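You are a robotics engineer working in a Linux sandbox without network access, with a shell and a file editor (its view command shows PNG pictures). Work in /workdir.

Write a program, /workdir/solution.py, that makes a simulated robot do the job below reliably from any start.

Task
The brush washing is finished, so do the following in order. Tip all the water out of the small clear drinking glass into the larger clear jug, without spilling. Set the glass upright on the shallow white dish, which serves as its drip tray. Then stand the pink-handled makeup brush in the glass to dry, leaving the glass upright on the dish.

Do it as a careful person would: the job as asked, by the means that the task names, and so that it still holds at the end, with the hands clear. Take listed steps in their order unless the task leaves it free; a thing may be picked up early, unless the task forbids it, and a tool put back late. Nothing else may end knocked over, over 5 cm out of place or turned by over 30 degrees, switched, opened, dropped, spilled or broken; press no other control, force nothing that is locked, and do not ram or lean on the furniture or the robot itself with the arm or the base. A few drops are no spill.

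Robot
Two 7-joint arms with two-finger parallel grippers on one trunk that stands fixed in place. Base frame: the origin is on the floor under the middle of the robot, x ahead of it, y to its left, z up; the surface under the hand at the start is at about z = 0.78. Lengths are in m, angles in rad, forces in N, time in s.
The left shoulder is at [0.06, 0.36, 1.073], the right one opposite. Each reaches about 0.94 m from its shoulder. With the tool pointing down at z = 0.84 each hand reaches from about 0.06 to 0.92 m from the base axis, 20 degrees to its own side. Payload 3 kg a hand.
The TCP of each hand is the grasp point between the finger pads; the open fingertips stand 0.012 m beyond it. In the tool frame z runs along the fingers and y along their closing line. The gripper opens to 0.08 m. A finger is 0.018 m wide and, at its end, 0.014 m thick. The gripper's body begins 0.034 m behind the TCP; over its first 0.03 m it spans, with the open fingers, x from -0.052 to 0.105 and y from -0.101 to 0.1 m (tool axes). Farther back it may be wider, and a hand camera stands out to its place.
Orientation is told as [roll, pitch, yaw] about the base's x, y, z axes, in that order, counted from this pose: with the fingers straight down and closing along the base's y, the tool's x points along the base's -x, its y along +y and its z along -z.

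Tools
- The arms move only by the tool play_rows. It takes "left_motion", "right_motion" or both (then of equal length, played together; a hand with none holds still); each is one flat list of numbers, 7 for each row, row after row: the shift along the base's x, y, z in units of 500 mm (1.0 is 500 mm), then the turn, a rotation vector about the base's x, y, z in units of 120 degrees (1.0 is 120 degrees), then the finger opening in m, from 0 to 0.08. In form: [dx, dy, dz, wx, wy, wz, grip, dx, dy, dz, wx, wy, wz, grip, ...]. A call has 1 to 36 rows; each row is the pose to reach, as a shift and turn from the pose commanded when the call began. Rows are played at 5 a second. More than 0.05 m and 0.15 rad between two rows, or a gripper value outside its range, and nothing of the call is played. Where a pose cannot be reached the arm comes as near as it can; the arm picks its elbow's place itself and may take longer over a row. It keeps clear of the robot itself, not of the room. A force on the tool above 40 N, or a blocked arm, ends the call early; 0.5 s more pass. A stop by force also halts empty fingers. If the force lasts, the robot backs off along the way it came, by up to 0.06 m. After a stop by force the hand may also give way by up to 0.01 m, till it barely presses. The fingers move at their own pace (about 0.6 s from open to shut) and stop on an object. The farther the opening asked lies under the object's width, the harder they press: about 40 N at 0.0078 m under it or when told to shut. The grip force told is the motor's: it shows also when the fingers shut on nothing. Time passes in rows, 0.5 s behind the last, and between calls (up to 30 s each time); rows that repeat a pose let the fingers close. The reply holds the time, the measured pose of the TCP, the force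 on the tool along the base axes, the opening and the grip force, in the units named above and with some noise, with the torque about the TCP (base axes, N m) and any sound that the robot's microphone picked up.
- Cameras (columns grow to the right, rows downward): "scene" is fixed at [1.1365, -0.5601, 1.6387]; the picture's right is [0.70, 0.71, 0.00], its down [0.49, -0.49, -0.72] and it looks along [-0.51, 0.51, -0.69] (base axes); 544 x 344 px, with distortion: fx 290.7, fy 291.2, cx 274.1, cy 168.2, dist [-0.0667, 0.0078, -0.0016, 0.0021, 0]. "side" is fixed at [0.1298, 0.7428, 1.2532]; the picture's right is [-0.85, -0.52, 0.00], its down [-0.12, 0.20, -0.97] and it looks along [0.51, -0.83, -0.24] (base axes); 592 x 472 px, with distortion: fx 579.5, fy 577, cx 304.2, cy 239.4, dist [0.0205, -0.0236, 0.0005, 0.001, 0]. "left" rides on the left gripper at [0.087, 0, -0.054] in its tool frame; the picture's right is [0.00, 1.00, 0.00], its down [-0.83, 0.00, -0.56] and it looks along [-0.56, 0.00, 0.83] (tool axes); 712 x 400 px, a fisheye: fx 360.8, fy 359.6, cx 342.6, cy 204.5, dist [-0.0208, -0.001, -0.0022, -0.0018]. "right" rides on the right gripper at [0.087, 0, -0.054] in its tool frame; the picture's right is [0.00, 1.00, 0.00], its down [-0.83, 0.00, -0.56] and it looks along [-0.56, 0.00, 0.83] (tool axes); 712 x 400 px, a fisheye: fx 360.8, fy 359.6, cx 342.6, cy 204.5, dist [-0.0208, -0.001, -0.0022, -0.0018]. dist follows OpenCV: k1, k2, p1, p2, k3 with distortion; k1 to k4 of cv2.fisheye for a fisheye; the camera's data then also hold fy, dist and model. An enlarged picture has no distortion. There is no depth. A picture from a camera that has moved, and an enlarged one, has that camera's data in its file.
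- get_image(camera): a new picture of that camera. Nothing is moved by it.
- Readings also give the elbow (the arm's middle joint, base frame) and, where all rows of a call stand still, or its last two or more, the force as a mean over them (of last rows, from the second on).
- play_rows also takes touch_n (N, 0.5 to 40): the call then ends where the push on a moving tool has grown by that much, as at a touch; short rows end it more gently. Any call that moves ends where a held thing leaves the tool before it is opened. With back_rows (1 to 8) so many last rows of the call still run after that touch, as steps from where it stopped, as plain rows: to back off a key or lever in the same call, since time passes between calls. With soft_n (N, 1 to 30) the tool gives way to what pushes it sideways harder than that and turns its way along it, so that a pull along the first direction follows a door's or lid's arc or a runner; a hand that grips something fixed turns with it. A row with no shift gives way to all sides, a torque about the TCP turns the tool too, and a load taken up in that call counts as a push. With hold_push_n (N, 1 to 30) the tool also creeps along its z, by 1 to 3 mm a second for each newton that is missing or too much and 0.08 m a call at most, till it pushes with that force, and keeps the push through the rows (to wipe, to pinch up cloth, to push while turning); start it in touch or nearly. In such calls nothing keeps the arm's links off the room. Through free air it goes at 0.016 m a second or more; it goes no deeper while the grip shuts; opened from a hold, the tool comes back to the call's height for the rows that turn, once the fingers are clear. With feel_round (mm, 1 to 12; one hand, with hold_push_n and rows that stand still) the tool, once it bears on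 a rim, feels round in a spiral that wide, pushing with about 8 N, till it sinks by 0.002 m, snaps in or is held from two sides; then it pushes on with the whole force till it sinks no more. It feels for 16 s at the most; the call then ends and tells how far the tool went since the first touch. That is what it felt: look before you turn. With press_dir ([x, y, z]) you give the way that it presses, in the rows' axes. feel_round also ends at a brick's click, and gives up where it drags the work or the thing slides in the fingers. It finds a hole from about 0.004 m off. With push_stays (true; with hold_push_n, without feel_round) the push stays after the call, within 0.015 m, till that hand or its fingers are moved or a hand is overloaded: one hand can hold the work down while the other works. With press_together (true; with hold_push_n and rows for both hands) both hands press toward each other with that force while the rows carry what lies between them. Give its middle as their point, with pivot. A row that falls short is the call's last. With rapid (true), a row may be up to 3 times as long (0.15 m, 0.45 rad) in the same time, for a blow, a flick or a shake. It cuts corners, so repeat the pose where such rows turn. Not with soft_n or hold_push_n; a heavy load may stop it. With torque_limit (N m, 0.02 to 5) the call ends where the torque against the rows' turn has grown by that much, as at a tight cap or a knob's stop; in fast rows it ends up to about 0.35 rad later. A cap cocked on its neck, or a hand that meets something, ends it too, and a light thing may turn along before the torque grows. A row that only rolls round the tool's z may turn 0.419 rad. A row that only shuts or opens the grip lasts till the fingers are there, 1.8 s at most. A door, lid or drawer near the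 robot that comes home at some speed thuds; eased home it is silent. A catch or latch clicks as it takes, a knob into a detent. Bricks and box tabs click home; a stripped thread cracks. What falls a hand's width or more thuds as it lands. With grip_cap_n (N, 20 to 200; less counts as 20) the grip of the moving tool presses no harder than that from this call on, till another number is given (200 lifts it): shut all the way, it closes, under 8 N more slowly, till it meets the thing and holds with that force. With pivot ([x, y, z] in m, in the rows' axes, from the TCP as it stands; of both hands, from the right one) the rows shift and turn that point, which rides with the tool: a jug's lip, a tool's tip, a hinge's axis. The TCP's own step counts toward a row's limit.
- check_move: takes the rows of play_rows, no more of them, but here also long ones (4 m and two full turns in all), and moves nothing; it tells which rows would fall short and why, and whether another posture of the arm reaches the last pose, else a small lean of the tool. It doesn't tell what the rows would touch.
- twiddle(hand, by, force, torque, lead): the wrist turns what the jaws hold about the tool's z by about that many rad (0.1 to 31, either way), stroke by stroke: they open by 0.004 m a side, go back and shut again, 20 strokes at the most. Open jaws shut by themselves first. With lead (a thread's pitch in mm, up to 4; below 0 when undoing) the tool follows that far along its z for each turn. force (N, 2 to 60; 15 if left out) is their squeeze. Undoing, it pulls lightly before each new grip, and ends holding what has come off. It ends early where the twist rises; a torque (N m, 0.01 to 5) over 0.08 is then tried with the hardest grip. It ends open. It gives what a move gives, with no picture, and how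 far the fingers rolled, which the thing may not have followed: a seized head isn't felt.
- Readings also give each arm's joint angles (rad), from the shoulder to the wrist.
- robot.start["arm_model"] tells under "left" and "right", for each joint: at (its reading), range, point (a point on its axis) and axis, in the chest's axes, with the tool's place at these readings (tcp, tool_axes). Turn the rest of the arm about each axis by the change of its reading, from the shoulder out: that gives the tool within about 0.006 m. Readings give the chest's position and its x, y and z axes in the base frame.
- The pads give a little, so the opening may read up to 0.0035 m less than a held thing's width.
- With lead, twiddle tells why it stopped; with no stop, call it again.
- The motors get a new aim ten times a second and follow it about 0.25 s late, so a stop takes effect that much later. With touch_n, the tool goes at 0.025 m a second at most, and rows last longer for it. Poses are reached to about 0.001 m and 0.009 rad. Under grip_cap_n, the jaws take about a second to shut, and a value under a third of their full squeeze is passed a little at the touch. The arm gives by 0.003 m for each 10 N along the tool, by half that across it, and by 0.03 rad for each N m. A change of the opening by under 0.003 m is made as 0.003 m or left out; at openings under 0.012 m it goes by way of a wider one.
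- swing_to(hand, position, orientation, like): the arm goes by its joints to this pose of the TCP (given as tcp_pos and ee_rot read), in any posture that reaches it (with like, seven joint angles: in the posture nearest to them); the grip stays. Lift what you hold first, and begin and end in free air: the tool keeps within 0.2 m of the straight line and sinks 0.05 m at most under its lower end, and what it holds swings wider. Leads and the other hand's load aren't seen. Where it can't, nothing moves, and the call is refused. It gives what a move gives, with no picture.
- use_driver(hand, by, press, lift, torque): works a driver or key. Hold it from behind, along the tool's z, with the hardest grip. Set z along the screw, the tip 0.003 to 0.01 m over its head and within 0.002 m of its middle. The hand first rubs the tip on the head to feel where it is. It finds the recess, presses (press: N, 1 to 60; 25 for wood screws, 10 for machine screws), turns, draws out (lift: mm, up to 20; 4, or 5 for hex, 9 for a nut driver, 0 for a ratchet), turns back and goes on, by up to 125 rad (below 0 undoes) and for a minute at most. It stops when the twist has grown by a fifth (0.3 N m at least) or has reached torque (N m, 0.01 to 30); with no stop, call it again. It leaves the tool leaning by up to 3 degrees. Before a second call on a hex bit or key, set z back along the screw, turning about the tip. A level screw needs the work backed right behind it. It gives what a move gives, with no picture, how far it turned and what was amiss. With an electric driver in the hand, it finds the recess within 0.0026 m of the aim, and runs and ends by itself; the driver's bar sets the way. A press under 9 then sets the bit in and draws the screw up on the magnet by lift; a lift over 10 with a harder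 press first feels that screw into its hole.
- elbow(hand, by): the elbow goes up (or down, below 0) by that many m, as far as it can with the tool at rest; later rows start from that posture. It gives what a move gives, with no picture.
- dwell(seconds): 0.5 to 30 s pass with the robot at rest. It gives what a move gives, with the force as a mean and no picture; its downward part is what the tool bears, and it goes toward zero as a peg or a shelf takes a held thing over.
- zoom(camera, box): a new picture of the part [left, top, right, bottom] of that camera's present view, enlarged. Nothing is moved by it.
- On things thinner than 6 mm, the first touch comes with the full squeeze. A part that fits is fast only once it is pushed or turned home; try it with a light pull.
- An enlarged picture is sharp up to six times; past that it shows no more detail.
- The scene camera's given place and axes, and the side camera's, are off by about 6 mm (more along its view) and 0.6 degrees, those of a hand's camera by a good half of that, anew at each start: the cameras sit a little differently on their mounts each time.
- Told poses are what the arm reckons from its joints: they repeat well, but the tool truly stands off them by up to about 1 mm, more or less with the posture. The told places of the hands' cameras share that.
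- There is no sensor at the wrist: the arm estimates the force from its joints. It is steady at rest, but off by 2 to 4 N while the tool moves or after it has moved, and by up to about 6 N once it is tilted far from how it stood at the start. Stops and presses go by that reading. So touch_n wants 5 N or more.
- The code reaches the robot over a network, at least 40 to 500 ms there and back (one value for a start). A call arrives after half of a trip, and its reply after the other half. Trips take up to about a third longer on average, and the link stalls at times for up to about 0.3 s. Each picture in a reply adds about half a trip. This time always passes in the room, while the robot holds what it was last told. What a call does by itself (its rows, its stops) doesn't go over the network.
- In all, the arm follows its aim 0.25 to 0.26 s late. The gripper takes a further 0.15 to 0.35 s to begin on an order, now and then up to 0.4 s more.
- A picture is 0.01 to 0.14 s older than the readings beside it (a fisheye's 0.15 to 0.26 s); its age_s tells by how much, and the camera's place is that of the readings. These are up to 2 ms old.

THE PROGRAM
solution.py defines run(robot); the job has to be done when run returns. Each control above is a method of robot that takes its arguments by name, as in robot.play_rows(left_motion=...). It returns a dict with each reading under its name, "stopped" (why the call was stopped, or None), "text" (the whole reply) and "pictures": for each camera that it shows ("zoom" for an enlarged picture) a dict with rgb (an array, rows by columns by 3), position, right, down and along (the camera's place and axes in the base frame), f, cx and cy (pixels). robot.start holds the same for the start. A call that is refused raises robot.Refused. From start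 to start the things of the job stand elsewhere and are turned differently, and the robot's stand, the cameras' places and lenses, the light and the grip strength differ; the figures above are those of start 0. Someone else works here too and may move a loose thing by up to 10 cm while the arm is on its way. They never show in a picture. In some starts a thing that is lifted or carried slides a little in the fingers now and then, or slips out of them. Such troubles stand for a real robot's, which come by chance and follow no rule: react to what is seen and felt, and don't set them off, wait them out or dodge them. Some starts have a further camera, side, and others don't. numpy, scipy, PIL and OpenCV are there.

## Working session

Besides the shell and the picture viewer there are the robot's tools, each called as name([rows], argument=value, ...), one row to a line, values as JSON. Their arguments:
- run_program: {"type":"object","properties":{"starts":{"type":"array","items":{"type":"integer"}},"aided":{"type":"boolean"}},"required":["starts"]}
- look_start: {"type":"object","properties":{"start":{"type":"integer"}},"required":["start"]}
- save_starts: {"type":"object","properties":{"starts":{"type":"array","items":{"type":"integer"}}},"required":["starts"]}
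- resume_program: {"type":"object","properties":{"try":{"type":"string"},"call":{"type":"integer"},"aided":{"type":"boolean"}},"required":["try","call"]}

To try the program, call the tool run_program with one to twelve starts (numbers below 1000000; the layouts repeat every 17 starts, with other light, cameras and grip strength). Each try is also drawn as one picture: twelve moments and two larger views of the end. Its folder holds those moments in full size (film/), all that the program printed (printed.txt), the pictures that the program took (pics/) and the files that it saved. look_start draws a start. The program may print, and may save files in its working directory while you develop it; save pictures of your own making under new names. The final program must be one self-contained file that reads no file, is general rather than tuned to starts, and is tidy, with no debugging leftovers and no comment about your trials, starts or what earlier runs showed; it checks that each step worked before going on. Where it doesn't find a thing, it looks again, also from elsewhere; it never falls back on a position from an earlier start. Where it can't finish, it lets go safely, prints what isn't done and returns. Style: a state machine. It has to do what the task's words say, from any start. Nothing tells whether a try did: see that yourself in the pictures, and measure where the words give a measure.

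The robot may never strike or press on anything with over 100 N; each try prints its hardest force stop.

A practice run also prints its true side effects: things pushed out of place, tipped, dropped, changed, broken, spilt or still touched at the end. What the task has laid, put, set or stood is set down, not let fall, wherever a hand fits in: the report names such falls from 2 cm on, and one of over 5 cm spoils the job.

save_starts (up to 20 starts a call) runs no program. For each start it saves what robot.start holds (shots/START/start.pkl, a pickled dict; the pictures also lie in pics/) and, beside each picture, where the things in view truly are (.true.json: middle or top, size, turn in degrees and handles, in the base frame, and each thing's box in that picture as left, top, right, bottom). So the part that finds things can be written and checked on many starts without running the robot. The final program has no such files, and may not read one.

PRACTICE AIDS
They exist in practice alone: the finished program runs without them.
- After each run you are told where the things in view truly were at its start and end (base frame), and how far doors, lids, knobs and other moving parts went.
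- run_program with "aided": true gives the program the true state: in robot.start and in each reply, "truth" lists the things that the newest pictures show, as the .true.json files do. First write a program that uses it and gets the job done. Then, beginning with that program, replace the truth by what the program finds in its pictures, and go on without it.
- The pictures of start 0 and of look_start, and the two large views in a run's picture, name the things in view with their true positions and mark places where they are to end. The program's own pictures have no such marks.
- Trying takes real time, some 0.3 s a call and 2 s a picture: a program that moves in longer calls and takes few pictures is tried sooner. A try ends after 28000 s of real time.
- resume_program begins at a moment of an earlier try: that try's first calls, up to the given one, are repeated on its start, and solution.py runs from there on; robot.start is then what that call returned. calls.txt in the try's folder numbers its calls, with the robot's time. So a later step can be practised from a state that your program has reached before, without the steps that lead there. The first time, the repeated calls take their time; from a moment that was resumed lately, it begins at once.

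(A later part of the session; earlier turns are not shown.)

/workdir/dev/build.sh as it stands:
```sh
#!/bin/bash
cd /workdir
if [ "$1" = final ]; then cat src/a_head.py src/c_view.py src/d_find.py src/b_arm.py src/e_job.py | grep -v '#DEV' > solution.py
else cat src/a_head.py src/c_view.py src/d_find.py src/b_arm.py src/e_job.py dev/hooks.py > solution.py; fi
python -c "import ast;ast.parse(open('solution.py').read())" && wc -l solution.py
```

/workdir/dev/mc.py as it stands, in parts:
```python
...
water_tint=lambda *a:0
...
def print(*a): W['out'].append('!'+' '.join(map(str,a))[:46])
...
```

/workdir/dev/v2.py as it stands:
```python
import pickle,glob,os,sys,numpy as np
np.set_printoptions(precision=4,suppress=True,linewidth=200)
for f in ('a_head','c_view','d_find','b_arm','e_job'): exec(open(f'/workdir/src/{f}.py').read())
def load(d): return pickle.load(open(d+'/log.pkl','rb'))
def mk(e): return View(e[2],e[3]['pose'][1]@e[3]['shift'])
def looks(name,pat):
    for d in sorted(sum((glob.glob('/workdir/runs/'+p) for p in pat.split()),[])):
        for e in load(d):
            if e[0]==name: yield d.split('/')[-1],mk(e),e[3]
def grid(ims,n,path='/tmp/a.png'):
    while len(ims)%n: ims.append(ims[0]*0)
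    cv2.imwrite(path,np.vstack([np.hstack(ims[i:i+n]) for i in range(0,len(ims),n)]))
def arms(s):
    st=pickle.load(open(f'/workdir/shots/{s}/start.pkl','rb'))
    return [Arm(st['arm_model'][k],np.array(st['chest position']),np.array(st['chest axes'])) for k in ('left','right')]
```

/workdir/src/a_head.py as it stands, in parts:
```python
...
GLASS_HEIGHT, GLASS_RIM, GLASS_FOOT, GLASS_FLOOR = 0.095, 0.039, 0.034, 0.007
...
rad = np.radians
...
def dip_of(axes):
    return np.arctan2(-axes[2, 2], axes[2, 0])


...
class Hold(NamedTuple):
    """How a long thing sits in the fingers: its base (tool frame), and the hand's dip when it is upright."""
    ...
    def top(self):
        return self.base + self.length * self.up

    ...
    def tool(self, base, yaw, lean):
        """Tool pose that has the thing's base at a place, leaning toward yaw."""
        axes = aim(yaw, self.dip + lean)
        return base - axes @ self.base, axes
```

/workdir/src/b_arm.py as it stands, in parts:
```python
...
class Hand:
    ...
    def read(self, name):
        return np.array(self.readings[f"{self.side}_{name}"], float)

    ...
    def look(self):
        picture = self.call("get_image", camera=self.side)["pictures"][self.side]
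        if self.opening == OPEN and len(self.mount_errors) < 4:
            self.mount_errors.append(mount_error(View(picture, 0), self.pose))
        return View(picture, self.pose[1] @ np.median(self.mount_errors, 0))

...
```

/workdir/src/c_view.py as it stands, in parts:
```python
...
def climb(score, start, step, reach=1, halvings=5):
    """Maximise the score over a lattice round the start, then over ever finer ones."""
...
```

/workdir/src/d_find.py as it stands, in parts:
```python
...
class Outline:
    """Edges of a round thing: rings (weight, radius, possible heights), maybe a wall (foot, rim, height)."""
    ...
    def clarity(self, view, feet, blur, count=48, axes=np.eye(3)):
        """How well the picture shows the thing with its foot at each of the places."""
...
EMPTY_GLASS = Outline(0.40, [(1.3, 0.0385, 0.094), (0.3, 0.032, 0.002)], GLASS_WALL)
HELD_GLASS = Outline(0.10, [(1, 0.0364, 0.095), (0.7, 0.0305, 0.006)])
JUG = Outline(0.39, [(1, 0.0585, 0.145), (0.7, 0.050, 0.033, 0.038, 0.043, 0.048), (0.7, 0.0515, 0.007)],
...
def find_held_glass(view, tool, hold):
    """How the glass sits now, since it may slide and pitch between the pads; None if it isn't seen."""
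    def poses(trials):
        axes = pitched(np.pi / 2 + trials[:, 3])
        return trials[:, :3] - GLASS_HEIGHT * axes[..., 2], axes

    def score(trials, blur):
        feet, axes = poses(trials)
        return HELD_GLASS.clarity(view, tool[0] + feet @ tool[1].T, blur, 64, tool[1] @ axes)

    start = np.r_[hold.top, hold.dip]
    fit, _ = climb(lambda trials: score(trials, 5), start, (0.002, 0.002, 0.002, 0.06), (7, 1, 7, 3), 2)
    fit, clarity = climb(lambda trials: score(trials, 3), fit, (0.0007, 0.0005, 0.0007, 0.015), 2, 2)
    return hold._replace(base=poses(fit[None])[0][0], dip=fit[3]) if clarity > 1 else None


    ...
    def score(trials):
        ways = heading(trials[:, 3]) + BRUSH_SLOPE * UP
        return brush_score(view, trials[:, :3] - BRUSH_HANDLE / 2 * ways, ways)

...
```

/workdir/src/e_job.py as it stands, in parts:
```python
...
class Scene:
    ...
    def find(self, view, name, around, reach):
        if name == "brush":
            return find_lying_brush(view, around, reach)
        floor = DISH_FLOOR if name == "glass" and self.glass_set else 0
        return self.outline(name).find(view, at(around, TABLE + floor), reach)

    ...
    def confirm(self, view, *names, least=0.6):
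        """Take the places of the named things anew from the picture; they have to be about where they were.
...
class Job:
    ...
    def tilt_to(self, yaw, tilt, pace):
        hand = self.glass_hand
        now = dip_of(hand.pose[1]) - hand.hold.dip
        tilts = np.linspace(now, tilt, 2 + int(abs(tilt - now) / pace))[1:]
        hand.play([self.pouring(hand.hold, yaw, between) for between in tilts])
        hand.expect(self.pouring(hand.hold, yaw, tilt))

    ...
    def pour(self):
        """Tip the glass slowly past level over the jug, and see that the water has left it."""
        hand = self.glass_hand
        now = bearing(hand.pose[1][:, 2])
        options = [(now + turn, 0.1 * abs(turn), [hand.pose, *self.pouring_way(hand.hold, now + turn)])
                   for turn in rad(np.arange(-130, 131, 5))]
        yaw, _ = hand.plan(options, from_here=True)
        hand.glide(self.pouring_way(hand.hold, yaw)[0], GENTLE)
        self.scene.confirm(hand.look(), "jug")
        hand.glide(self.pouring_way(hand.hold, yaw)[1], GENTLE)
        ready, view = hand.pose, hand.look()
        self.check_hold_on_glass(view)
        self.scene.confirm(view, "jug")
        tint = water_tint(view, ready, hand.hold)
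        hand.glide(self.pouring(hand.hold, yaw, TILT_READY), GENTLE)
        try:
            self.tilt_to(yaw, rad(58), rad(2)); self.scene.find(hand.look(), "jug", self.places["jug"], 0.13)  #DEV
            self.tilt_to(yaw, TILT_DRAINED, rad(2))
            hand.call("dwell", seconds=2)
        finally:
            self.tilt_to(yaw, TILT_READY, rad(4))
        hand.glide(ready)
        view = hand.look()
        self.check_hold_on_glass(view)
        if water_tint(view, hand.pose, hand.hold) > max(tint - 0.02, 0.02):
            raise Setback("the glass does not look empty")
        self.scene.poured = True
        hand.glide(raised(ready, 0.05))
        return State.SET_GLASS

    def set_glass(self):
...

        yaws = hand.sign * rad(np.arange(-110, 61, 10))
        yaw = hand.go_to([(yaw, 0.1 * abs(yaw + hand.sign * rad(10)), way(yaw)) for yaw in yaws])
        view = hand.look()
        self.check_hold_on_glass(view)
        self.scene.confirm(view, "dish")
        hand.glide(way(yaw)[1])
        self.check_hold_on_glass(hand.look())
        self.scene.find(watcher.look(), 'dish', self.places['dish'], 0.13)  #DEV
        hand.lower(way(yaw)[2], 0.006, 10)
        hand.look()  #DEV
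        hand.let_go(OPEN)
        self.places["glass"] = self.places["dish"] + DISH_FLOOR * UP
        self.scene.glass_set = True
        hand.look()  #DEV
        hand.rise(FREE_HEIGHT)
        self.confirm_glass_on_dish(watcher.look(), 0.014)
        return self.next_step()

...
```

View /tmp/a.png

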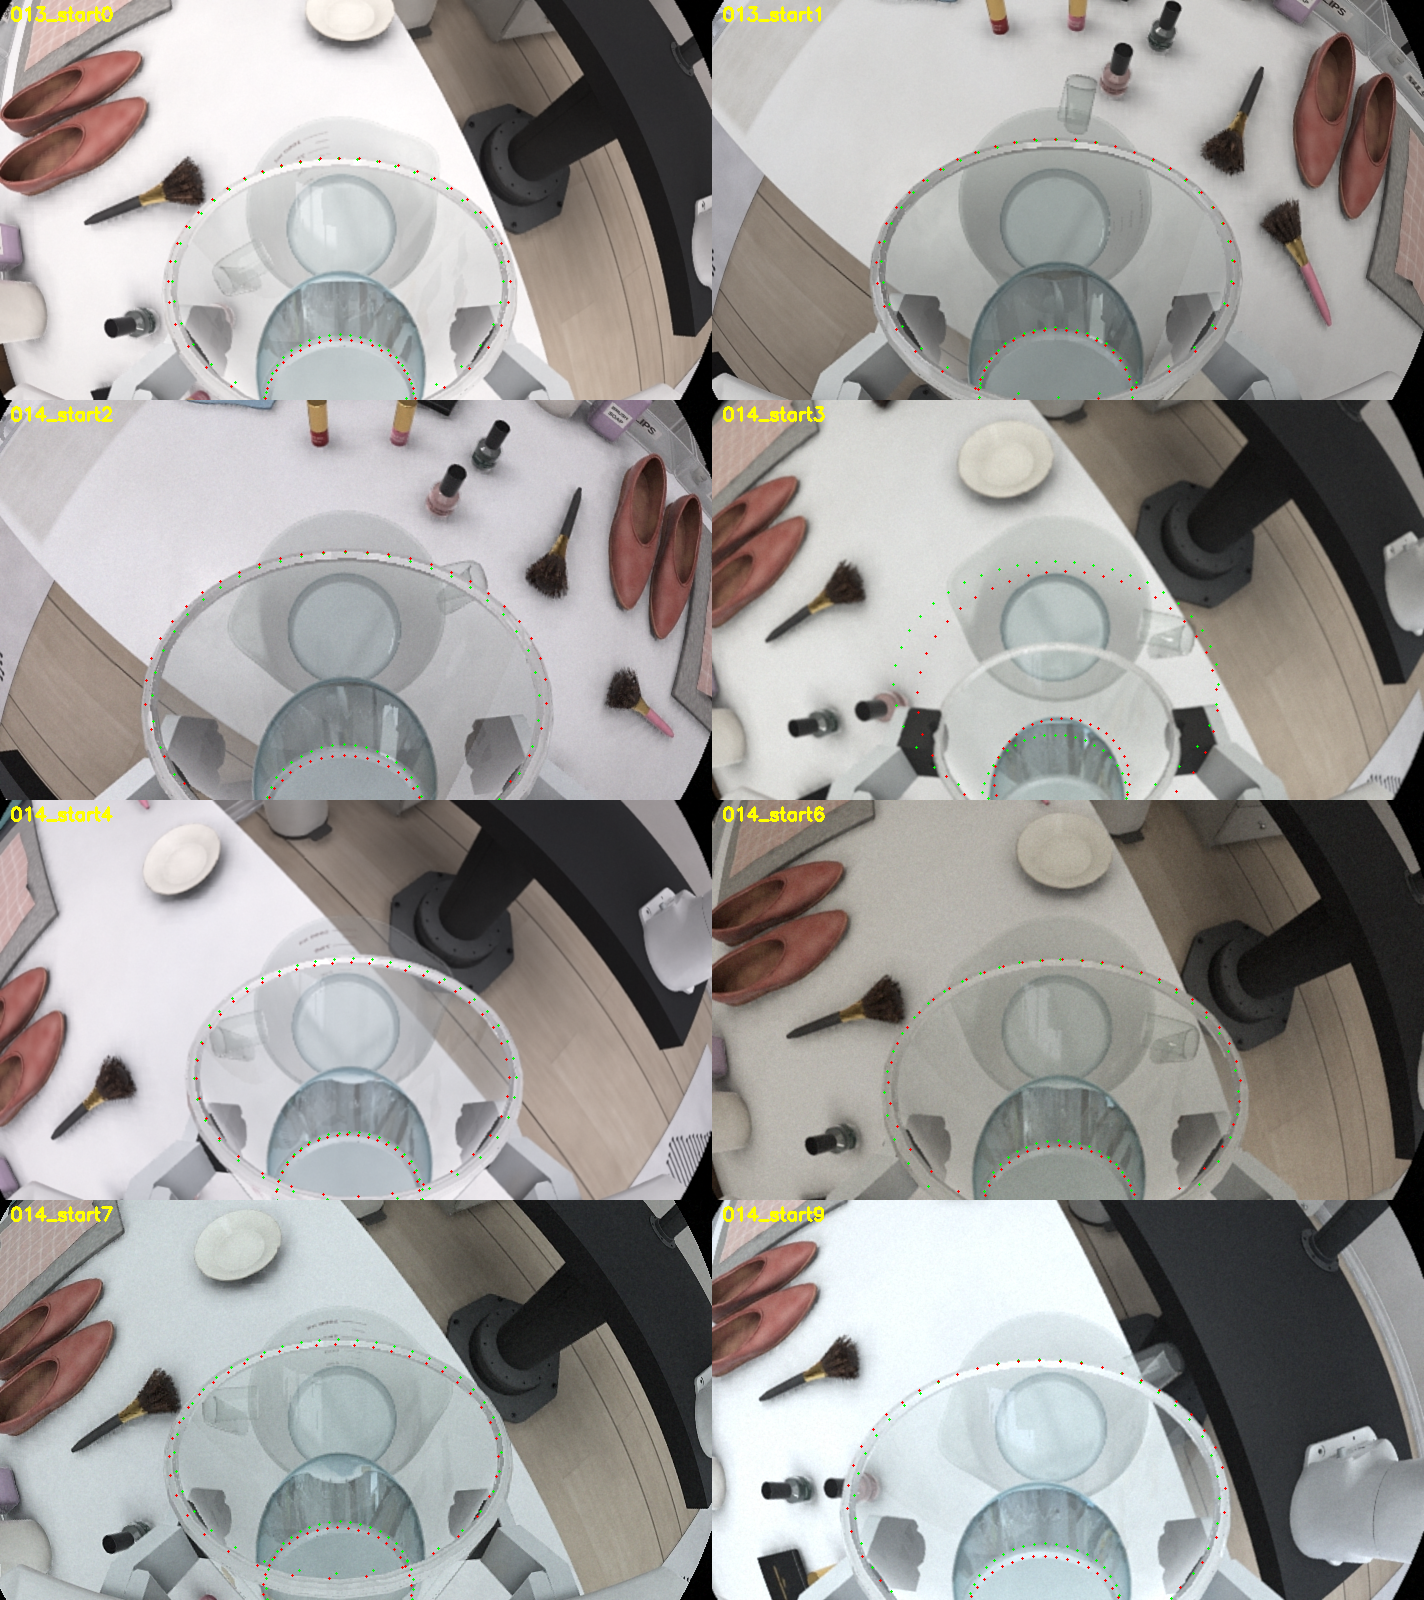

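```bash
cd /workdir; export OMP_NUM_THREADS=1 OPENBLAS_NUM_THREADS=1
python - <<'E'
p='src/d_find.py'; s=open(p).read()
s=s.replace("""    start = np.r_[hold.top, hold.dip]
    fit, _ = climb(lambda trials: score(trials, 5), start, (0.002, 0.002, 0.002, 0.06), (7, 1, 7, 3), 2)
""","""    start = [GLASS_HEIGHT / 4, 0, hold.top[2], hold.dip]
    fit, _ = climb(lambda trials: score(trials, 5), start, (0.002, 0.002, 0.002, 0.07), (15, 1, 8, 4), 2)
""")
s=s.replace("""    return hold._replace(base=poses(fit[None])[0][0], dip=fit[3]) if clarity > 1 else None
""","""    find_held_glass.clarity = clarity  #DEV
    return hold._replace(base=poses(fit[None])[0][0], dip=fit[3]) if clarity > 1 else None
""")
open(p,'w').write(s)
E
cat > /tmp/h.py <<'E'
exec(open('/workdir/dev/v2.py').read())
import time
for nm in 'take_glass_L4 pour_L1 pour_L2 pour_L3 pour_L4 set_glass_L1 set_glass_L2 set_glass_L3'.split():
  print(nm)
  for d,v,i in looks(nm,'013_* 014_*'):
    h=Hold(*i['hold']) if i['hold'] else GLASS_HOLD; tool=i['pose']; t0=time.time()
    r=find_held_glass(v,tool,h); t=i['T']['rinse glass']
    if r is None: print('  ',d,'None',find_held_glass.clarity); continue
    print('  ',d,f'{find_held_glass.clarity:.2f}',(r.top*1e3).round(1),np.degrees(r.dip).round(1),'err',((tool[0] + tool[1] @ (r.base + .0477 * r.up) - t['centre']) @ tool[1] * 1e3).round(1),f"{abs(np.degrees(dip_of(tool[1]) - r.dip))-t['tilt']:.1f}",f'{time.time()-t0:.2f}s')
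E
python /tmp/h.py
```

```text
take_glass_L4
   013_start0 3.64 [38.5 -0.2  1.9] 5.6 err [-2.2 -0.5  2.7] 1.0 0.65s
   013_start1 3.76 [40.7 -0.4  1.3] 5.9 err [ 0.9 -0.2  0.8] 1.8 0.49s
   014_start14 3.60 [37.   0.4  2.7] 10.9 err [-2.   0.   7.4] 6.5 0.47s
   014_start2 3.02 [40.4 -0.1 -3.4] 13.4 err [1.  0.7 2.5] 8.7 0.53s
   014_start3 3.60 [37.3 -0.2  1.9] 5.6 err [-2.9 -0.3  2.1] 1.1 0.51s
   014_start4 4.16 [40.9  0.2  2.7] 5.4 err [0.5 0.4 0.8] 0.9 0.50s
   014_start6 2.93 [37.4  0.1 -1.7] 8.7 err [-2.7  1.8  0.5] 4.3 0.50s
   014_start7 3.35 [36.8  0.2  1.7] 6.9 err [-3.8 -0.1  2.4] 2.7 0.52s
   014_start9 3.34 [37.8 -1.6  1.7] 5.4 err [-2.7 -0.3  2.1] 1.1 0.56s
pour_L1
   013_start0 3.40 [42.4  0.   0.7] 4.4 err [ 1.8 -0.2 -0.5] 0.5 0.54s
   013_start1 3.56 [41.1  0.   1.7] 4.9 err [ 0.8 -0.3  0.5] -0.8 0.54s
   014_start2 3.06 [41.6  0.   1.5] 5.3 err [1.8 0.6 0.3] -0.4 0.56s
   014_start3 2.91 [-3.2  0.  10.5] 17.5 err [-3.2 -0.7 14.4] -16.7 0.59s
   014_start4 3.67 [38.5 -0.1  4.1] 4.1 err [-2.   0.7  1.8] -0.0 0.50s
   014_start6 2.72 [41.4  0.6  4.5] 2.7 err [1.4 0.4 1.6] 0.6 0.50s
   014_start7 2.81 [38.5 -0.2  1.5] 20.8 err [ 0.2 -0.5 13.4] -16.0 0.50s
   014_start9 2.79 [41.6 -0.5  1.5] 4.4 err [ 1.6 -0.5  0.5] 0.5 0.49s
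pour_L2
   013_start0 3.51 [42.2  0.4  0.5] 3.3 err [ 2.   0.4 -0.9] 1.1 0.52s
   013_start1 3.56 [41.3 -0.4  1. ] 4.1 err [ 0.6 -0.2 -0.9] 0.1 0.50s
   014_start2 3.00 [43.   0.   2.9] 0.4 err [ 2.2 -0.1 -2.1] 3.9 0.52s
   014_start3 2.88 [-1.1  0.2  3.2] 24.6 err [ 0.5 -0.5 12.3] -24.0 0.59s
   014_start4 3.74 [40.2 -1.9  2.5] 2.7 err [-0.4 -1.3 -1.4] 1.7 0.49s
   014_start6 2.86 [40.9  0.6  4.2] 1.9 err [1.3 0.5 0.5] 1.4 0.48s
   014_start7 2.99 [42.1  0.8 -0. ] 3.3 err [ 1.2  0.4 -2.6] 1.5 0.49s
   014_start9 2.92 [42.8  0.   2. ] 0.4 err [ 2.6  0.3 -2.7] 4.1 0.50s
pour_L3
   013_start0 3.48 [42.1  0.1  1.2] 3.4 err [ 2.   0.1 -1.1] 1.1 0.52s
   013_start1 3.62 [38.   0.1  2.9] 4.3 err [-1.9  0.5  0.5] -0.0 0.54s
   014_start2 3.11 [43.1 -0.4  1.7] 1.1 err [ 2.8 -0.7 -3. ] 3.4 0.52s
   014_start3 2.69 [ 7.3  0.  10.5] -5.4 err [ 4.5 -0.3 -4.8] 6.2 0.54s
   014_start4 3.78 [41.7 -1.6  1.8] 1.2 err [ 1.  -1.2 -3. ] 3.6 0.48s
   014_start6 2.82 [43.1 -0.1  2.8] 0.3 err [ 3.   1.  -2.1] 2.6 0.52s
   014_start7 2.94 [43.3  0.  -1.8] 2.4 err [ 2.  -0.1 -4.8] 1.8 0.52s
   014_start9 3.01 [42.6 -0.2  1.9] 0.2 err [ 2.   0.  -2.8] 4.2 0.51s
pour_L4
   014_start2 2.85 [39.4  0.8  1.6] 4.0 err [-1.6  1.  -0.1] 1.1 0.52s
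   014_start3 2.73 [ 3.8  0.  10.3] -0.4 err [ 1.2 -0.5 -0.8] 0.9 0.52s
   014_start4 3.67 [42.2  0.8  1.9] 3.6 err [ 2.   0.8 -0.9] 0.9 0.50s
   014_start6 2.88 [41.3  0.6  4.2] 2.3 err [1.7 0.9 0.2] 1.1 0.55s
   014_start7 2.89 [42.1  0.8  0.2] 3.8 err [ 1.9  1.1 -2.2] 1.1 0.54s
   014_start9 2.72 [42.1 -0.1  2.2] 2.4 err [ 1.6  0.8 -0.8] 2.4 0.55s
set_glass_L1
   013_start0 3.68 [38.8 -0.5  2.2] 3.4 err [-1.4  0.1  0.5] 1.6 0.53s
   013_start1 3.58 [38.4  0.   1.9] 3.1 err [-2.4 -0.1 -1.1] 1.0 0.57s
   014_start2 3.15 [38.7  0.   3.1] 2.6 err [-2.1  0.8  0.3] 2.5 0.43s
   014_start3 3.31 [ 2.7 -0.4 11.8] 3.6 err [-0.8 -0.4  0.1] 2.1 0.41s
   014_start7 3.06 [38.  -0.4  3.2] 5.2 err [-2.2  0.3  1.6] -0.4 0.44s
   014_start9 2.91 [42.5 -0.4  2.3] 2.4 err [ 1.6 -0.6 -0.4] 2.6 0.42s
set_glass_L2
   013_start0 3.66 [39.7  0.1  1.7] 3.4 err [-0.9  0.4  0.3] -1.8 0.43s
   013_start1 3.44 [38.   0.1  2.3] 4.2 err [-1.9  0.5  0.8] 0.1 0.45s
   014_start2 2.88 [39.7  0.8  1.9] 4.1 err [-0.4  1.  -0.2] -0.7 0.44s
   014_start3 3.03 [ 3.2  0.2 11. ] 6.0 err [-0.9 -0.4  1. ] 0.2 0.42s
   014_start7 3.22 [41.1  0.1  2.4] 6.7 err [1.  0.6 2.2] 0.2 0.44s
   014_start9 2.79 [38.5  0.4 -0.9] 7.4 err [-1.1  0.9  0.6] 3.2 0.48s
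set_glass_L3
   013_start0 3.26 [39.2  1.6 13. ] 23.6 err [ 11.4   0.5 -35.1] 20.4 0.48s
   013_start1 3.14 [37.9  0.6 12.7] 25.4 err [  8.4   0.9 -37.5] 21.3 0.53s
   014_start2 2.75 [39.9  0.2  1.3] 3.2 err [ 0.2 -0.1 -1.7] 0.3 0.49s
   014_start3 3.09 [ 4.2  0.  11.2] 3.6 err [-0.4 -0.6 -0.6] 2.3 0.48s
   014_start7 3.24 [37.3  0.   3.9] 6.5 err [-2.9 -0.7  3.9] -1.8 0.49s
   014_start9 2.95 [39.3 -0.4  3.2] 2.1 err [-1.7 -0.1 -0.3] 2.5 0.49s
```

```bash
cd /workdir; export OMP_NUM_THREADS=1 OPENBLAS_NUM_THREADS=1
python - <<'E'
p='src/d_find.py'; s=open(p).read()
s=s.replace("""        return HELD_GLASS.clarity(view, tool[0] + feet @ tool[1].T, blur, 64, tool[1] @ axes)
""","""        pitching = (trials[:, 3] - hold.dip) / 0.4
        return HELD_GLASS.clarity(view, tool[0] + feet @ tool[1].T, blur, 64, tool[1] @ axes) - pitching ** 2
""")
s=s.replace("(0.002, 0.002, 0.002, 0.07), (15, 1, 8, 4), 2)","(0.002, 0.002, 0.002, 0.07), (15, 1, 8, 2), 2)")
s=s.replace("HELD_GLASS = Outline(0.10,","HELD_GLASS = Outline(0.20,")
open(p,'w').write(s)
E
sed -i "s/for nm in '.*'.split/for nm in 'take_glass_L1 take_glass_L3 take_glass_L4 pour_L1 pour_L2 pour_L3 pour_L4 set_glass_L1 set_glass_L2 set_glass_L3'.split/" /tmp/h.py; python /tmp/h.py
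```

```text
take_glass_L1
   013_start0 None 0.39524398113349457
   013_start1 None 0.3657914946144213
   014_start14 None 0.2974806779309905
   014_start2 None 0.35279970729009436
   014_start3 None 0.4732189623660588
   014_start4 None 0.4286802573496514
   014_start6 None 0.4644021274582482
   014_start7 None 0.23939853943854358
   014_start9 None 0.3850931369557623
take_glass_L3
   013_start0 1.72 [-49.   -0.9  89.8] 2.3 err [-89.6  -0.6  23.2] 2.2 0.38s
   013_start1 None 0.5027989206296726
   014_start14 None 0.49788563771999783
   014_start2 None 0.6505805877259705
   014_start3 None 0.5439709479471195
   014_start4 None 0.5351215525156243
   014_start6 None 0.513162749260693
   014_start7 None 0.833267501839948
   014_start9 None 0.6478740019354041
take_glass_L4
   013_start0 1.82 [38.5 -0.2  1.9] 5.6 err [-2.2 -0.5  2.7] 1.0 0.33s
   013_start1 1.87 [40.7 -0.4  1.3] 5.9 err [ 0.9 -0.2  0.8] 1.8 0.35s
   014_start14 1.85 [40.   0.5  1.7] 5.9 err [0.3 0.1 2.3] 1.5 0.34s
   014_start2 1.64 [41.9 -0.4  1.5] 5.7 err [1.5 0.4 1.1] 1.0 0.34s
   014_start3 1.80 [37.4 -0.4  2.1] 5.4 err [-2.9 -0.4  2. ] 0.9 0.36s
   014_start4 2.08 [40.9  0.2  2.7] 5.4 err [0.5 0.4 0.8] 0.9 0.33s
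   014_start6 1.49 [36.9  0.4  1.8] 6.7 err [-3.5  2.   2.4] 2.3 0.32s
   014_start7 1.66 [36.8  0.2  1.7] 6.8 err [-3.8 -0.1  2.2] 2.5 0.33s
   014_start9 1.66 [37.9 -1.6  1.8] 4.9 err [-2.6 -0.3  1.7] 0.6 0.35s
pour_L1
   013_start0 1.70 [42.4  0.   0.7] 4.4 err [ 1.8 -0.2 -0.5] 0.5 0.38s
   013_start1 1.78 [41.1  0.   1.7] 4.9 err [ 0.8 -0.3  0.5] -0.8 0.35s
   014_start2 1.53 [41.6  0.   1.5] 5.3 err [1.8 0.6 0.3] -0.4 0.35s
   014_start3 1.31 [ 3.4  0.  10.7] -0.4 err [ 1.1 -0.7  0.1] 1.2 0.33s
   014_start4 1.83 [38.5 -0.1  4.1] 4.1 err [-2.   0.7  1.8] -0.0 0.37s
   014_start6 1.35 [41.4  0.6  4.5] 2.7 err [1.4 0.4 1.6] 0.6 0.34s
   014_start7 1.43 [38.7 -0.4  2.7] 4.8 err [-2.7 -0.6  1.8] -0.1 0.33s
   014_start9 1.40 [41.6 -0.5  1.5] 4.4 err [ 1.6 -0.5  0.5] 0.5 0.32s
pour_L2
   013_start0 1.75 [42.2  0.4  0.5] 3.3 err [ 2.   0.4 -0.9] 1.1 0.34s
   013_start1 1.78 [41.3 -0.4  1. ] 4.1 err [ 0.6 -0.2 -0.9] 0.1 0.32s
   014_start2 1.50 [42.1  0.1  2.5] 2.8 err [ 1.4 -0.  -0.5] 1.5 0.31s
   014_start3 1.30 [ 3.9  0.1 10.4] -0.8 err [ 1.2 -0.6 -0.7] 1.4 0.32s
   014_start4 1.87 [38.5 -0.6  3.9] 3.7 err [-2.  -0.   0.8] 0.7 0.33s
   014_start6 1.42 [41.   0.6  4. ] 2.1 err [1.4 0.5 0.4] 1.2 0.31s
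   014_start7 1.49 [42.1  0.8 -0. ] 3.3 err [ 1.2  0.4 -2.6] 1.5 0.29s
   014_start9 1.43 [42.6  0.   1.8] 0.8 err [ 2.4  0.3 -2.5] 3.7 0.31s
pour_L3
   013_start0 1.74 [42.1  0.1  1.2] 3.4 err [ 2.   0.1 -1.1] 1.1 0.26s
   013_start1 1.81 [38.   0.1  2.9] 4.3 err [-1.9  0.5  0.5] -0.0 0.27s
   014_start2 1.55 [43.1 -0.4  1.7] 1.1 err [ 2.8 -0.7 -3. ] 3.4 0.27s
   014_start3 1.05 [-3.2 -0.5 11. ] 15.5 err [-4.5 -0.8 12.8] -14.7 0.27s
   014_start4 1.88 [41.6 -1.6  1.9] 1.6 err [ 0.8 -1.2 -2.5] 3.2 0.28s
   014_start6 1.40 [43.1 -0.1  2.8] 0.3 err [ 3.   1.  -2.1] 2.6 0.27s
   014_start7 1.47 [43.3  0.  -1.8] 2.4 err [ 2.  -0.1 -4.8] 1.8 0.27s
   014_start9 1.50 [42.6 -0.2  1.9] 0.2 err [ 2.   0.  -2.8] 4.2 0.28s
pour_L4
   014_start2 1.44 [42.9  0.2  2. ] 2.6 err [ 1.9  0.5 -0.7] 2.5 0.29s
   014_start3 1.08 [ 1.5 -0.1 10.1] 1.6 err [-1.1 -0.7  0.6] -1.0 0.28s
   014_start4 1.84 [42.2  0.8  1.9] 3.6 err [ 2.   0.8 -0.9] 0.9 0.28s
   014_start6 1.44 [41.3  0.6  4.2] 2.3 err [1.7 0.9 0.2] 1.1 0.28s
   014_start7 1.44 [42.1  0.8  0.2] 3.8 err [ 1.9  1.1 -2.2] 1.1 0.27s
   014_start9 1.35 [42.3 -0.1  2.3] 2.2 err [ 1.8  0.8 -0.8] 2.6 0.27s
set_glass_L1
   013_start0 1.84 [38.8 -0.5  2.2] 3.4 err [-1.4  0.1  0.5] 1.6 0.27s
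   013_start1 1.79 [38.4  0.   1.9] 3.1 err [-2.4 -0.1 -1.1] 1.0 0.27s
   014_start2 1.57 [38.7  0.   3.1] 2.6 err [-2.1  0.8  0.2] 2.5 0.27s
   014_start3 1.63 [ 2.7 -0.4 11.8] 3.6 err [-0.8 -0.4  0.1] 2.1 0.26s
   014_start7 1.53 [38.2 -0.4  3.2] 5.0 err [-2.1  0.3  1.4] -0.2 0.26s
   014_start9 1.45 [42.5 -0.4  2.3] 2.4 err [ 1.6 -0.6 -0.4] 2.6 0.26s
set_glass_L2
   013_start0 1.83 [39.7  0.1  1.7] 3.4 err [-0.9  0.4  0.3] -1.8 0.30s
   013_start1 1.72 [38.2  0.2  2.1] 4.0 err [-1.8  0.6  0.5] -0.1 0.30s
   014_start2 1.44 [39.7  0.8  1.9] 4.1 err [-0.4  1.  -0.2] -0.7 0.30s
   014_start3 1.52 [ 4.6  0.2 11.5] 3.9 err [ 0.3 -0.4 -0.2] -1.8 0.29s
   014_start7 1.60 [41.1  0.1  2.4] 6.8 err [1.  0.6 2.3] 0.3 0.28s
   014_start9 1.38 [39.1 -0.4  2.7] 2.8 err [-0.9  0.1  0.4] -0.6 0.28s
set_glass_L3
   013_start0 1.36 [-0.1  0.9 28.5] 1.7 err [-31.9  -0.2 -37.1] 1.5 0.26s
   013_start1 1.41 [-1.4 -0.1 30. ] 3.9 err [-35.4   0.2 -37.2] 0.2 0.31s
   014_start2 1.38 [39.9  0.2  1.3] 3.2 err [ 0.2 -0.1 -1.7] 0.3 0.34s
   014_start3 1.53 [ 4.2  0.  11.2] 3.6 err [-0.4 -0.6 -0.6] 2.3 0.32s
   014_start7 1.62 [37.3  0.   3.9] 6.5 err [-2.9 -0.7  3.9] -1.8 0.33s
   014_start9 1.39 [38.7  0.2 -0.4] 7.9 err [-1.9  0.5  0.9] -2.7 0.33s
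```

```bash
cd /workdir; export OMP_NUM_THREADS=1 OPENBLAS_NUM_THREADS=1
python - <<'E'
p='src/d_find.py'; s=open(p).read()
s=s.replace("HELD_GLASS = Outline(0.20,","HELD_GLASS = Outline(0.17,")
s=s.replace("    find_held_glass.clarity = clarity  #DEV\n","")
open(p,'w').write(s)
p='src/e_job.py'; s=open(p).read()
s=s.replace("""            self.tilt_to(yaw, rad(58), rad(2)); self.scene.find(hand.look(), "jug", self.places["jug"], 0.13)  #DEV
""","")
s=s.replace("""        self.scene.find(watcher.look(), 'dish', self.places['dish'], 0.13)  #DEV
""","""        self.scene.confirm(watcher.look(), "dish", least=0.5)
""")
s=s.replace("        hand.look()  #DEV\n","")
open(p,'w').write(s)
E
cat > /tmp/h2.py <<'E'
exec(open('/workdir/dev/v2.py').read())
for nm in 'pour_L2 pour_L4'.split():
  for d,v,i in looks(nm,'014_*'):
    h=Hold(*i['hold']); tool=i['pose']; r=find_held_glass(v,tool,h)
    print(nm,d,water_tint(v,tool,r))
E
python /tmp/h2.py; dev/build.sh; cat dev/mc.py
```

```text
pour_L2 014_start2 0.06142228841781616
pour_L2 014_start3 0.023732606321573257
pour_L2 014_start4 0.0730946958065033
pour_L2 014_start6 0.056994929909706116
pour_L2 014_start7 0.0604449026286602
pour_L2 014_start9 0.0809302106499672
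pour_L4 014_start2 -0.0027922457084059715
pour_L4 014_start3 0.005805456079542637
pour_L4 014_start4 0.011539275757968426
pour_L4 014_start6 0.010671578347682953
pour_L4 014_start7 0.006430089473724365
pour_L4 014_start9 0.009009236469864845
1302 solution.py
"""Kinematics-only stand-in: exercises the planning of the job on jittered layouts."""
exec(open('/workdir/dev/v2.py').read().replace("exec(open(f'/workdir/src/{f}.py').read())","exec(''.join(l for l in open(f'/workdir/src/{f}.py') if '#DEV' not in l or 'report' in l))"))
import json,time
def layout(s):
    T={}; clutter=[]
    for f in glob.glob(f'/workdir/shots/{s}/pics/*.true.json'):
        t=json.load(open(f)); t=t if isinstance(t,list) else t['things']
        for x in t:
            n=x['name']; c=np.array(x.get('centre',[0,0,0]))
            if n=='rinse glass': T['glass']=at(c,TABLE)
            elif n=='water jug': T['jyaw']=rad(x['yaw']); T['jug']=at(c,TABLE)-.0135*heading(T['jyaw'])
            elif n=='trinket dish': T['dish']=at(c,TABLE)
            elif n=='makeup brush' and not (abs(x['yaw']-176)<1 and c[1]>-.15): T['byaw']=rad(x['yaw']); T['brush']=at(c,TABLE+BRUSH_LEVEL)-.0385*heading(T['byaw'])
            elif n in('lipstick','nail polish','makeup brush'): clutter.append(c[:2])
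    f=f'/tmp/clut{s}.npy'
    if not os.path.exists(f):
        d=(glob.glob(f'/workdir/runs/007_start{s}')+glob.glob(f'/workdir/runs/012_start{s}')+glob.glob(f'/workdir/runs/013_start{s}'))[0]
        c=_clutter([View(e[2],0) for e in load(d)[:2]],min(T[k][0] for k in THINGS))
        np.save(f,c[[min(apart(x,T['brush']+a*heading(T['byaw'])) for a in np.linspace(-.04,.11,6))>.04 and apart(x,T['dish'])>.075 and (x[0]>.4) for x in c]])
    T['clutter']=np.load(f); return T
_clutter=find_clutter
class Fake:
    class Refused(Exception): pass
    def __init__(s,n,T):
        s.start=pickle.load(open(f'/workdir/shots/{n}/start.pkl','rb')); s.T=T; s.A=dict(zip(('left','right'),arms(n)))
        s.q={k:np.array(s.start[k+'_joint angles']) for k in s.A}; s.g={k:.08 for k in s.A}; s.t=0; s.start.update(s.reply()); s.min=(1,'')
    def reply(s):
        r={'stopped':None,'time':s.t}
        for k,a in s.A.items():
            p,A=a.pose(s.q[k]); w=s.g[k] or (.072 if k==s.gh else .019)
            r.update({k+'_tcp_pos':p,k+'_ee_rot':Rotation.from_matrix(A@FINGERS_DOWN).as_euler('xyz'),k+'_joint angles':s.q[k],k+'_grip_width':w,k+'_grip_force':0 if s.g[k] else 30})
        return r
    gh='left'
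    def play_rows(s,left_motion=None,right_motion=None,touch_n=None,**k):
        k='left' if left_motion else 'right'; rows=np.reshape(left_motion or right_motion,(-1,7)); a=s.A[k]; p,A=a.pose(s.q[k]); last=np.zeros(7)
        for r in rows:
            d=r-last; last=r
            if np.linalg.norm(d[:3])*.5>.05 or np.linalg.norm(d[3:6])*rad(120)>.16: raise s.Refused('long row')
            s.q[k]=a.solve(s.q[k],(p+.5*r[:3])[None],(Rotation.from_rotvec(r[3:6]*rad(120)).as_matrix()@A)[None],3)[0][0]; s.g[k]=r[6]; s.t+=.2
        s.t+=.5; return s.reply()
    def swing_to(s,hand,like,**k): s.q[hand]=np.array(like); s.t+=2; return s.reply()
    def dwell(s,seconds): s.t+=seconds; return s.reply()
W={}
Hand.look=lambda h:None
Scene.strike=lambda *a:None
def _find(sc,v,name,around,reach):
    T=W['T']
    if name=='brush': return Sighting(2,T['brush'],unit(heading(T['byaw'])+BRUSH_SLOPE*UP))
    return Sighting(2,T['dish']+DISH_FLOOR*UP if name=='glass' and sc.glass_set else T[name])
Scene.find=_find
find_handle=lambda v,j:j+JUG_HANDLE*heading(W['T']['jyaw']) if W['T'].get('handle',1) else None
find_clutter=lambda *a:W['T']['clutter']
find_held_glass=find_held_brush=lambda v,t,h:h
water_tint=lambda *a:0
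brush_stands=lambda *a:True
_choose=Planner.choose
def choose(s,options,from_here):
    t=time.time(); r=_choose(s,options,from_here); f=sys._getframe(1)
    while f.f_code.co_name in('plan','go_to'): f=f.f_back
    if f.f_code.co_name not in('survey','watch'):
        rep=getattr(s,'report',[9,9,9,9]); W['out'].append(f"{f.f_code.co_name[:7]}:{r and r[0] is not None and np.degrees(r[0]).round().astype(int)} c{rep[0]:.1f} r{rep[1]*1e3:.0f} s{rep[2]:.2f} {time.time()-t:.1f}s"); W['room']=min(W['room'],rep[1] if r else 1)
    return r
Planner.choose=choose
_print=print
def print(*a): W['out'].append('!'+' '.join(map(str,a))[:46])
def trial(n,T):
    W.update(T=T,out=[],room=1); r=Fake(n,T); Job(r).run(); return W['out'][-1].startswith('!Done'),W['out'][:-1],r.t
def jitter(T,rng,amount):
    while True:
        U=dict(T,jyaw=rng.uniform(-np.pi,np.pi),byaw=rng.uniform(-np.pi,np.pi),handle=rng.random()<.8)
        for k in THINGS: U[k]=T[k]+np.r_[rng.uniform(-amount,amount,2),0]
        h=U['jug']+JUG_HANDLE*heading(U['jyaw']); bp=[U['brush']+s*heading(U['byaw']) for s in(-.048,0,.06,.125)]
        edge=np.sort(T['clutter'][:,0])[8]-.03
        if min(apart(U['glass'],U['jug']),apart(U['dish'],U['jug']))<.175 or min(apart(h,U['glass']),apart(h,U['dish']))<.1: continue
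        if min(apart(p,U['dish']) for p in bp)<.085 or max(p[0] for p in bp)>edge+.01 or min(p[0] for p in bp)<edge-.28 or apart(U['dish'],U['brush']+.0385*heading(U['byaw']))<.14: continue
        if min(apart(U[k],c) for c in T['clutter'] for k in('glass','jug','dish'))<.08 or min(U[k][0] for k in THINGS)<edge-.25: continue
        if edge>.7 and rng.random()<.25:
            dx=rng.uniform(.05,.25); U.update({k:U[k]-[dx,0,0] for k in THINGS},clutter=U['clutter']-[dx,0])
        return U
if __name__=='__main__':
    seed=int(sys.argv[1]); amount=float(sys.argv[2]); N=eval(sys.argv[3]); rng=np.random.default_rng(seed); bad=0
    for n in N:
        T=layout(n%17); T=jitter(T,rng,amount) if amount else T
        ok,out,t=trial(n%17,T); bad+=not ok
        if not amount or not ok or any(o[0]=='!' for o in out) or W['room']<.004:
            _print(n,ok,f't{t:.0f}',' | '.join(dict.fromkeys(o.rsplit(' ',1)[0] if amount else o for o in out)),flush=True)
            if amount: _print('     ',{k:np.round(T[k][:2],3).tolist() for k in THINGS},np.degrees([T['jyaw'],T['byaw']]).round(),T['handle'])
    _print('bad',bad,'of',len(N))
```

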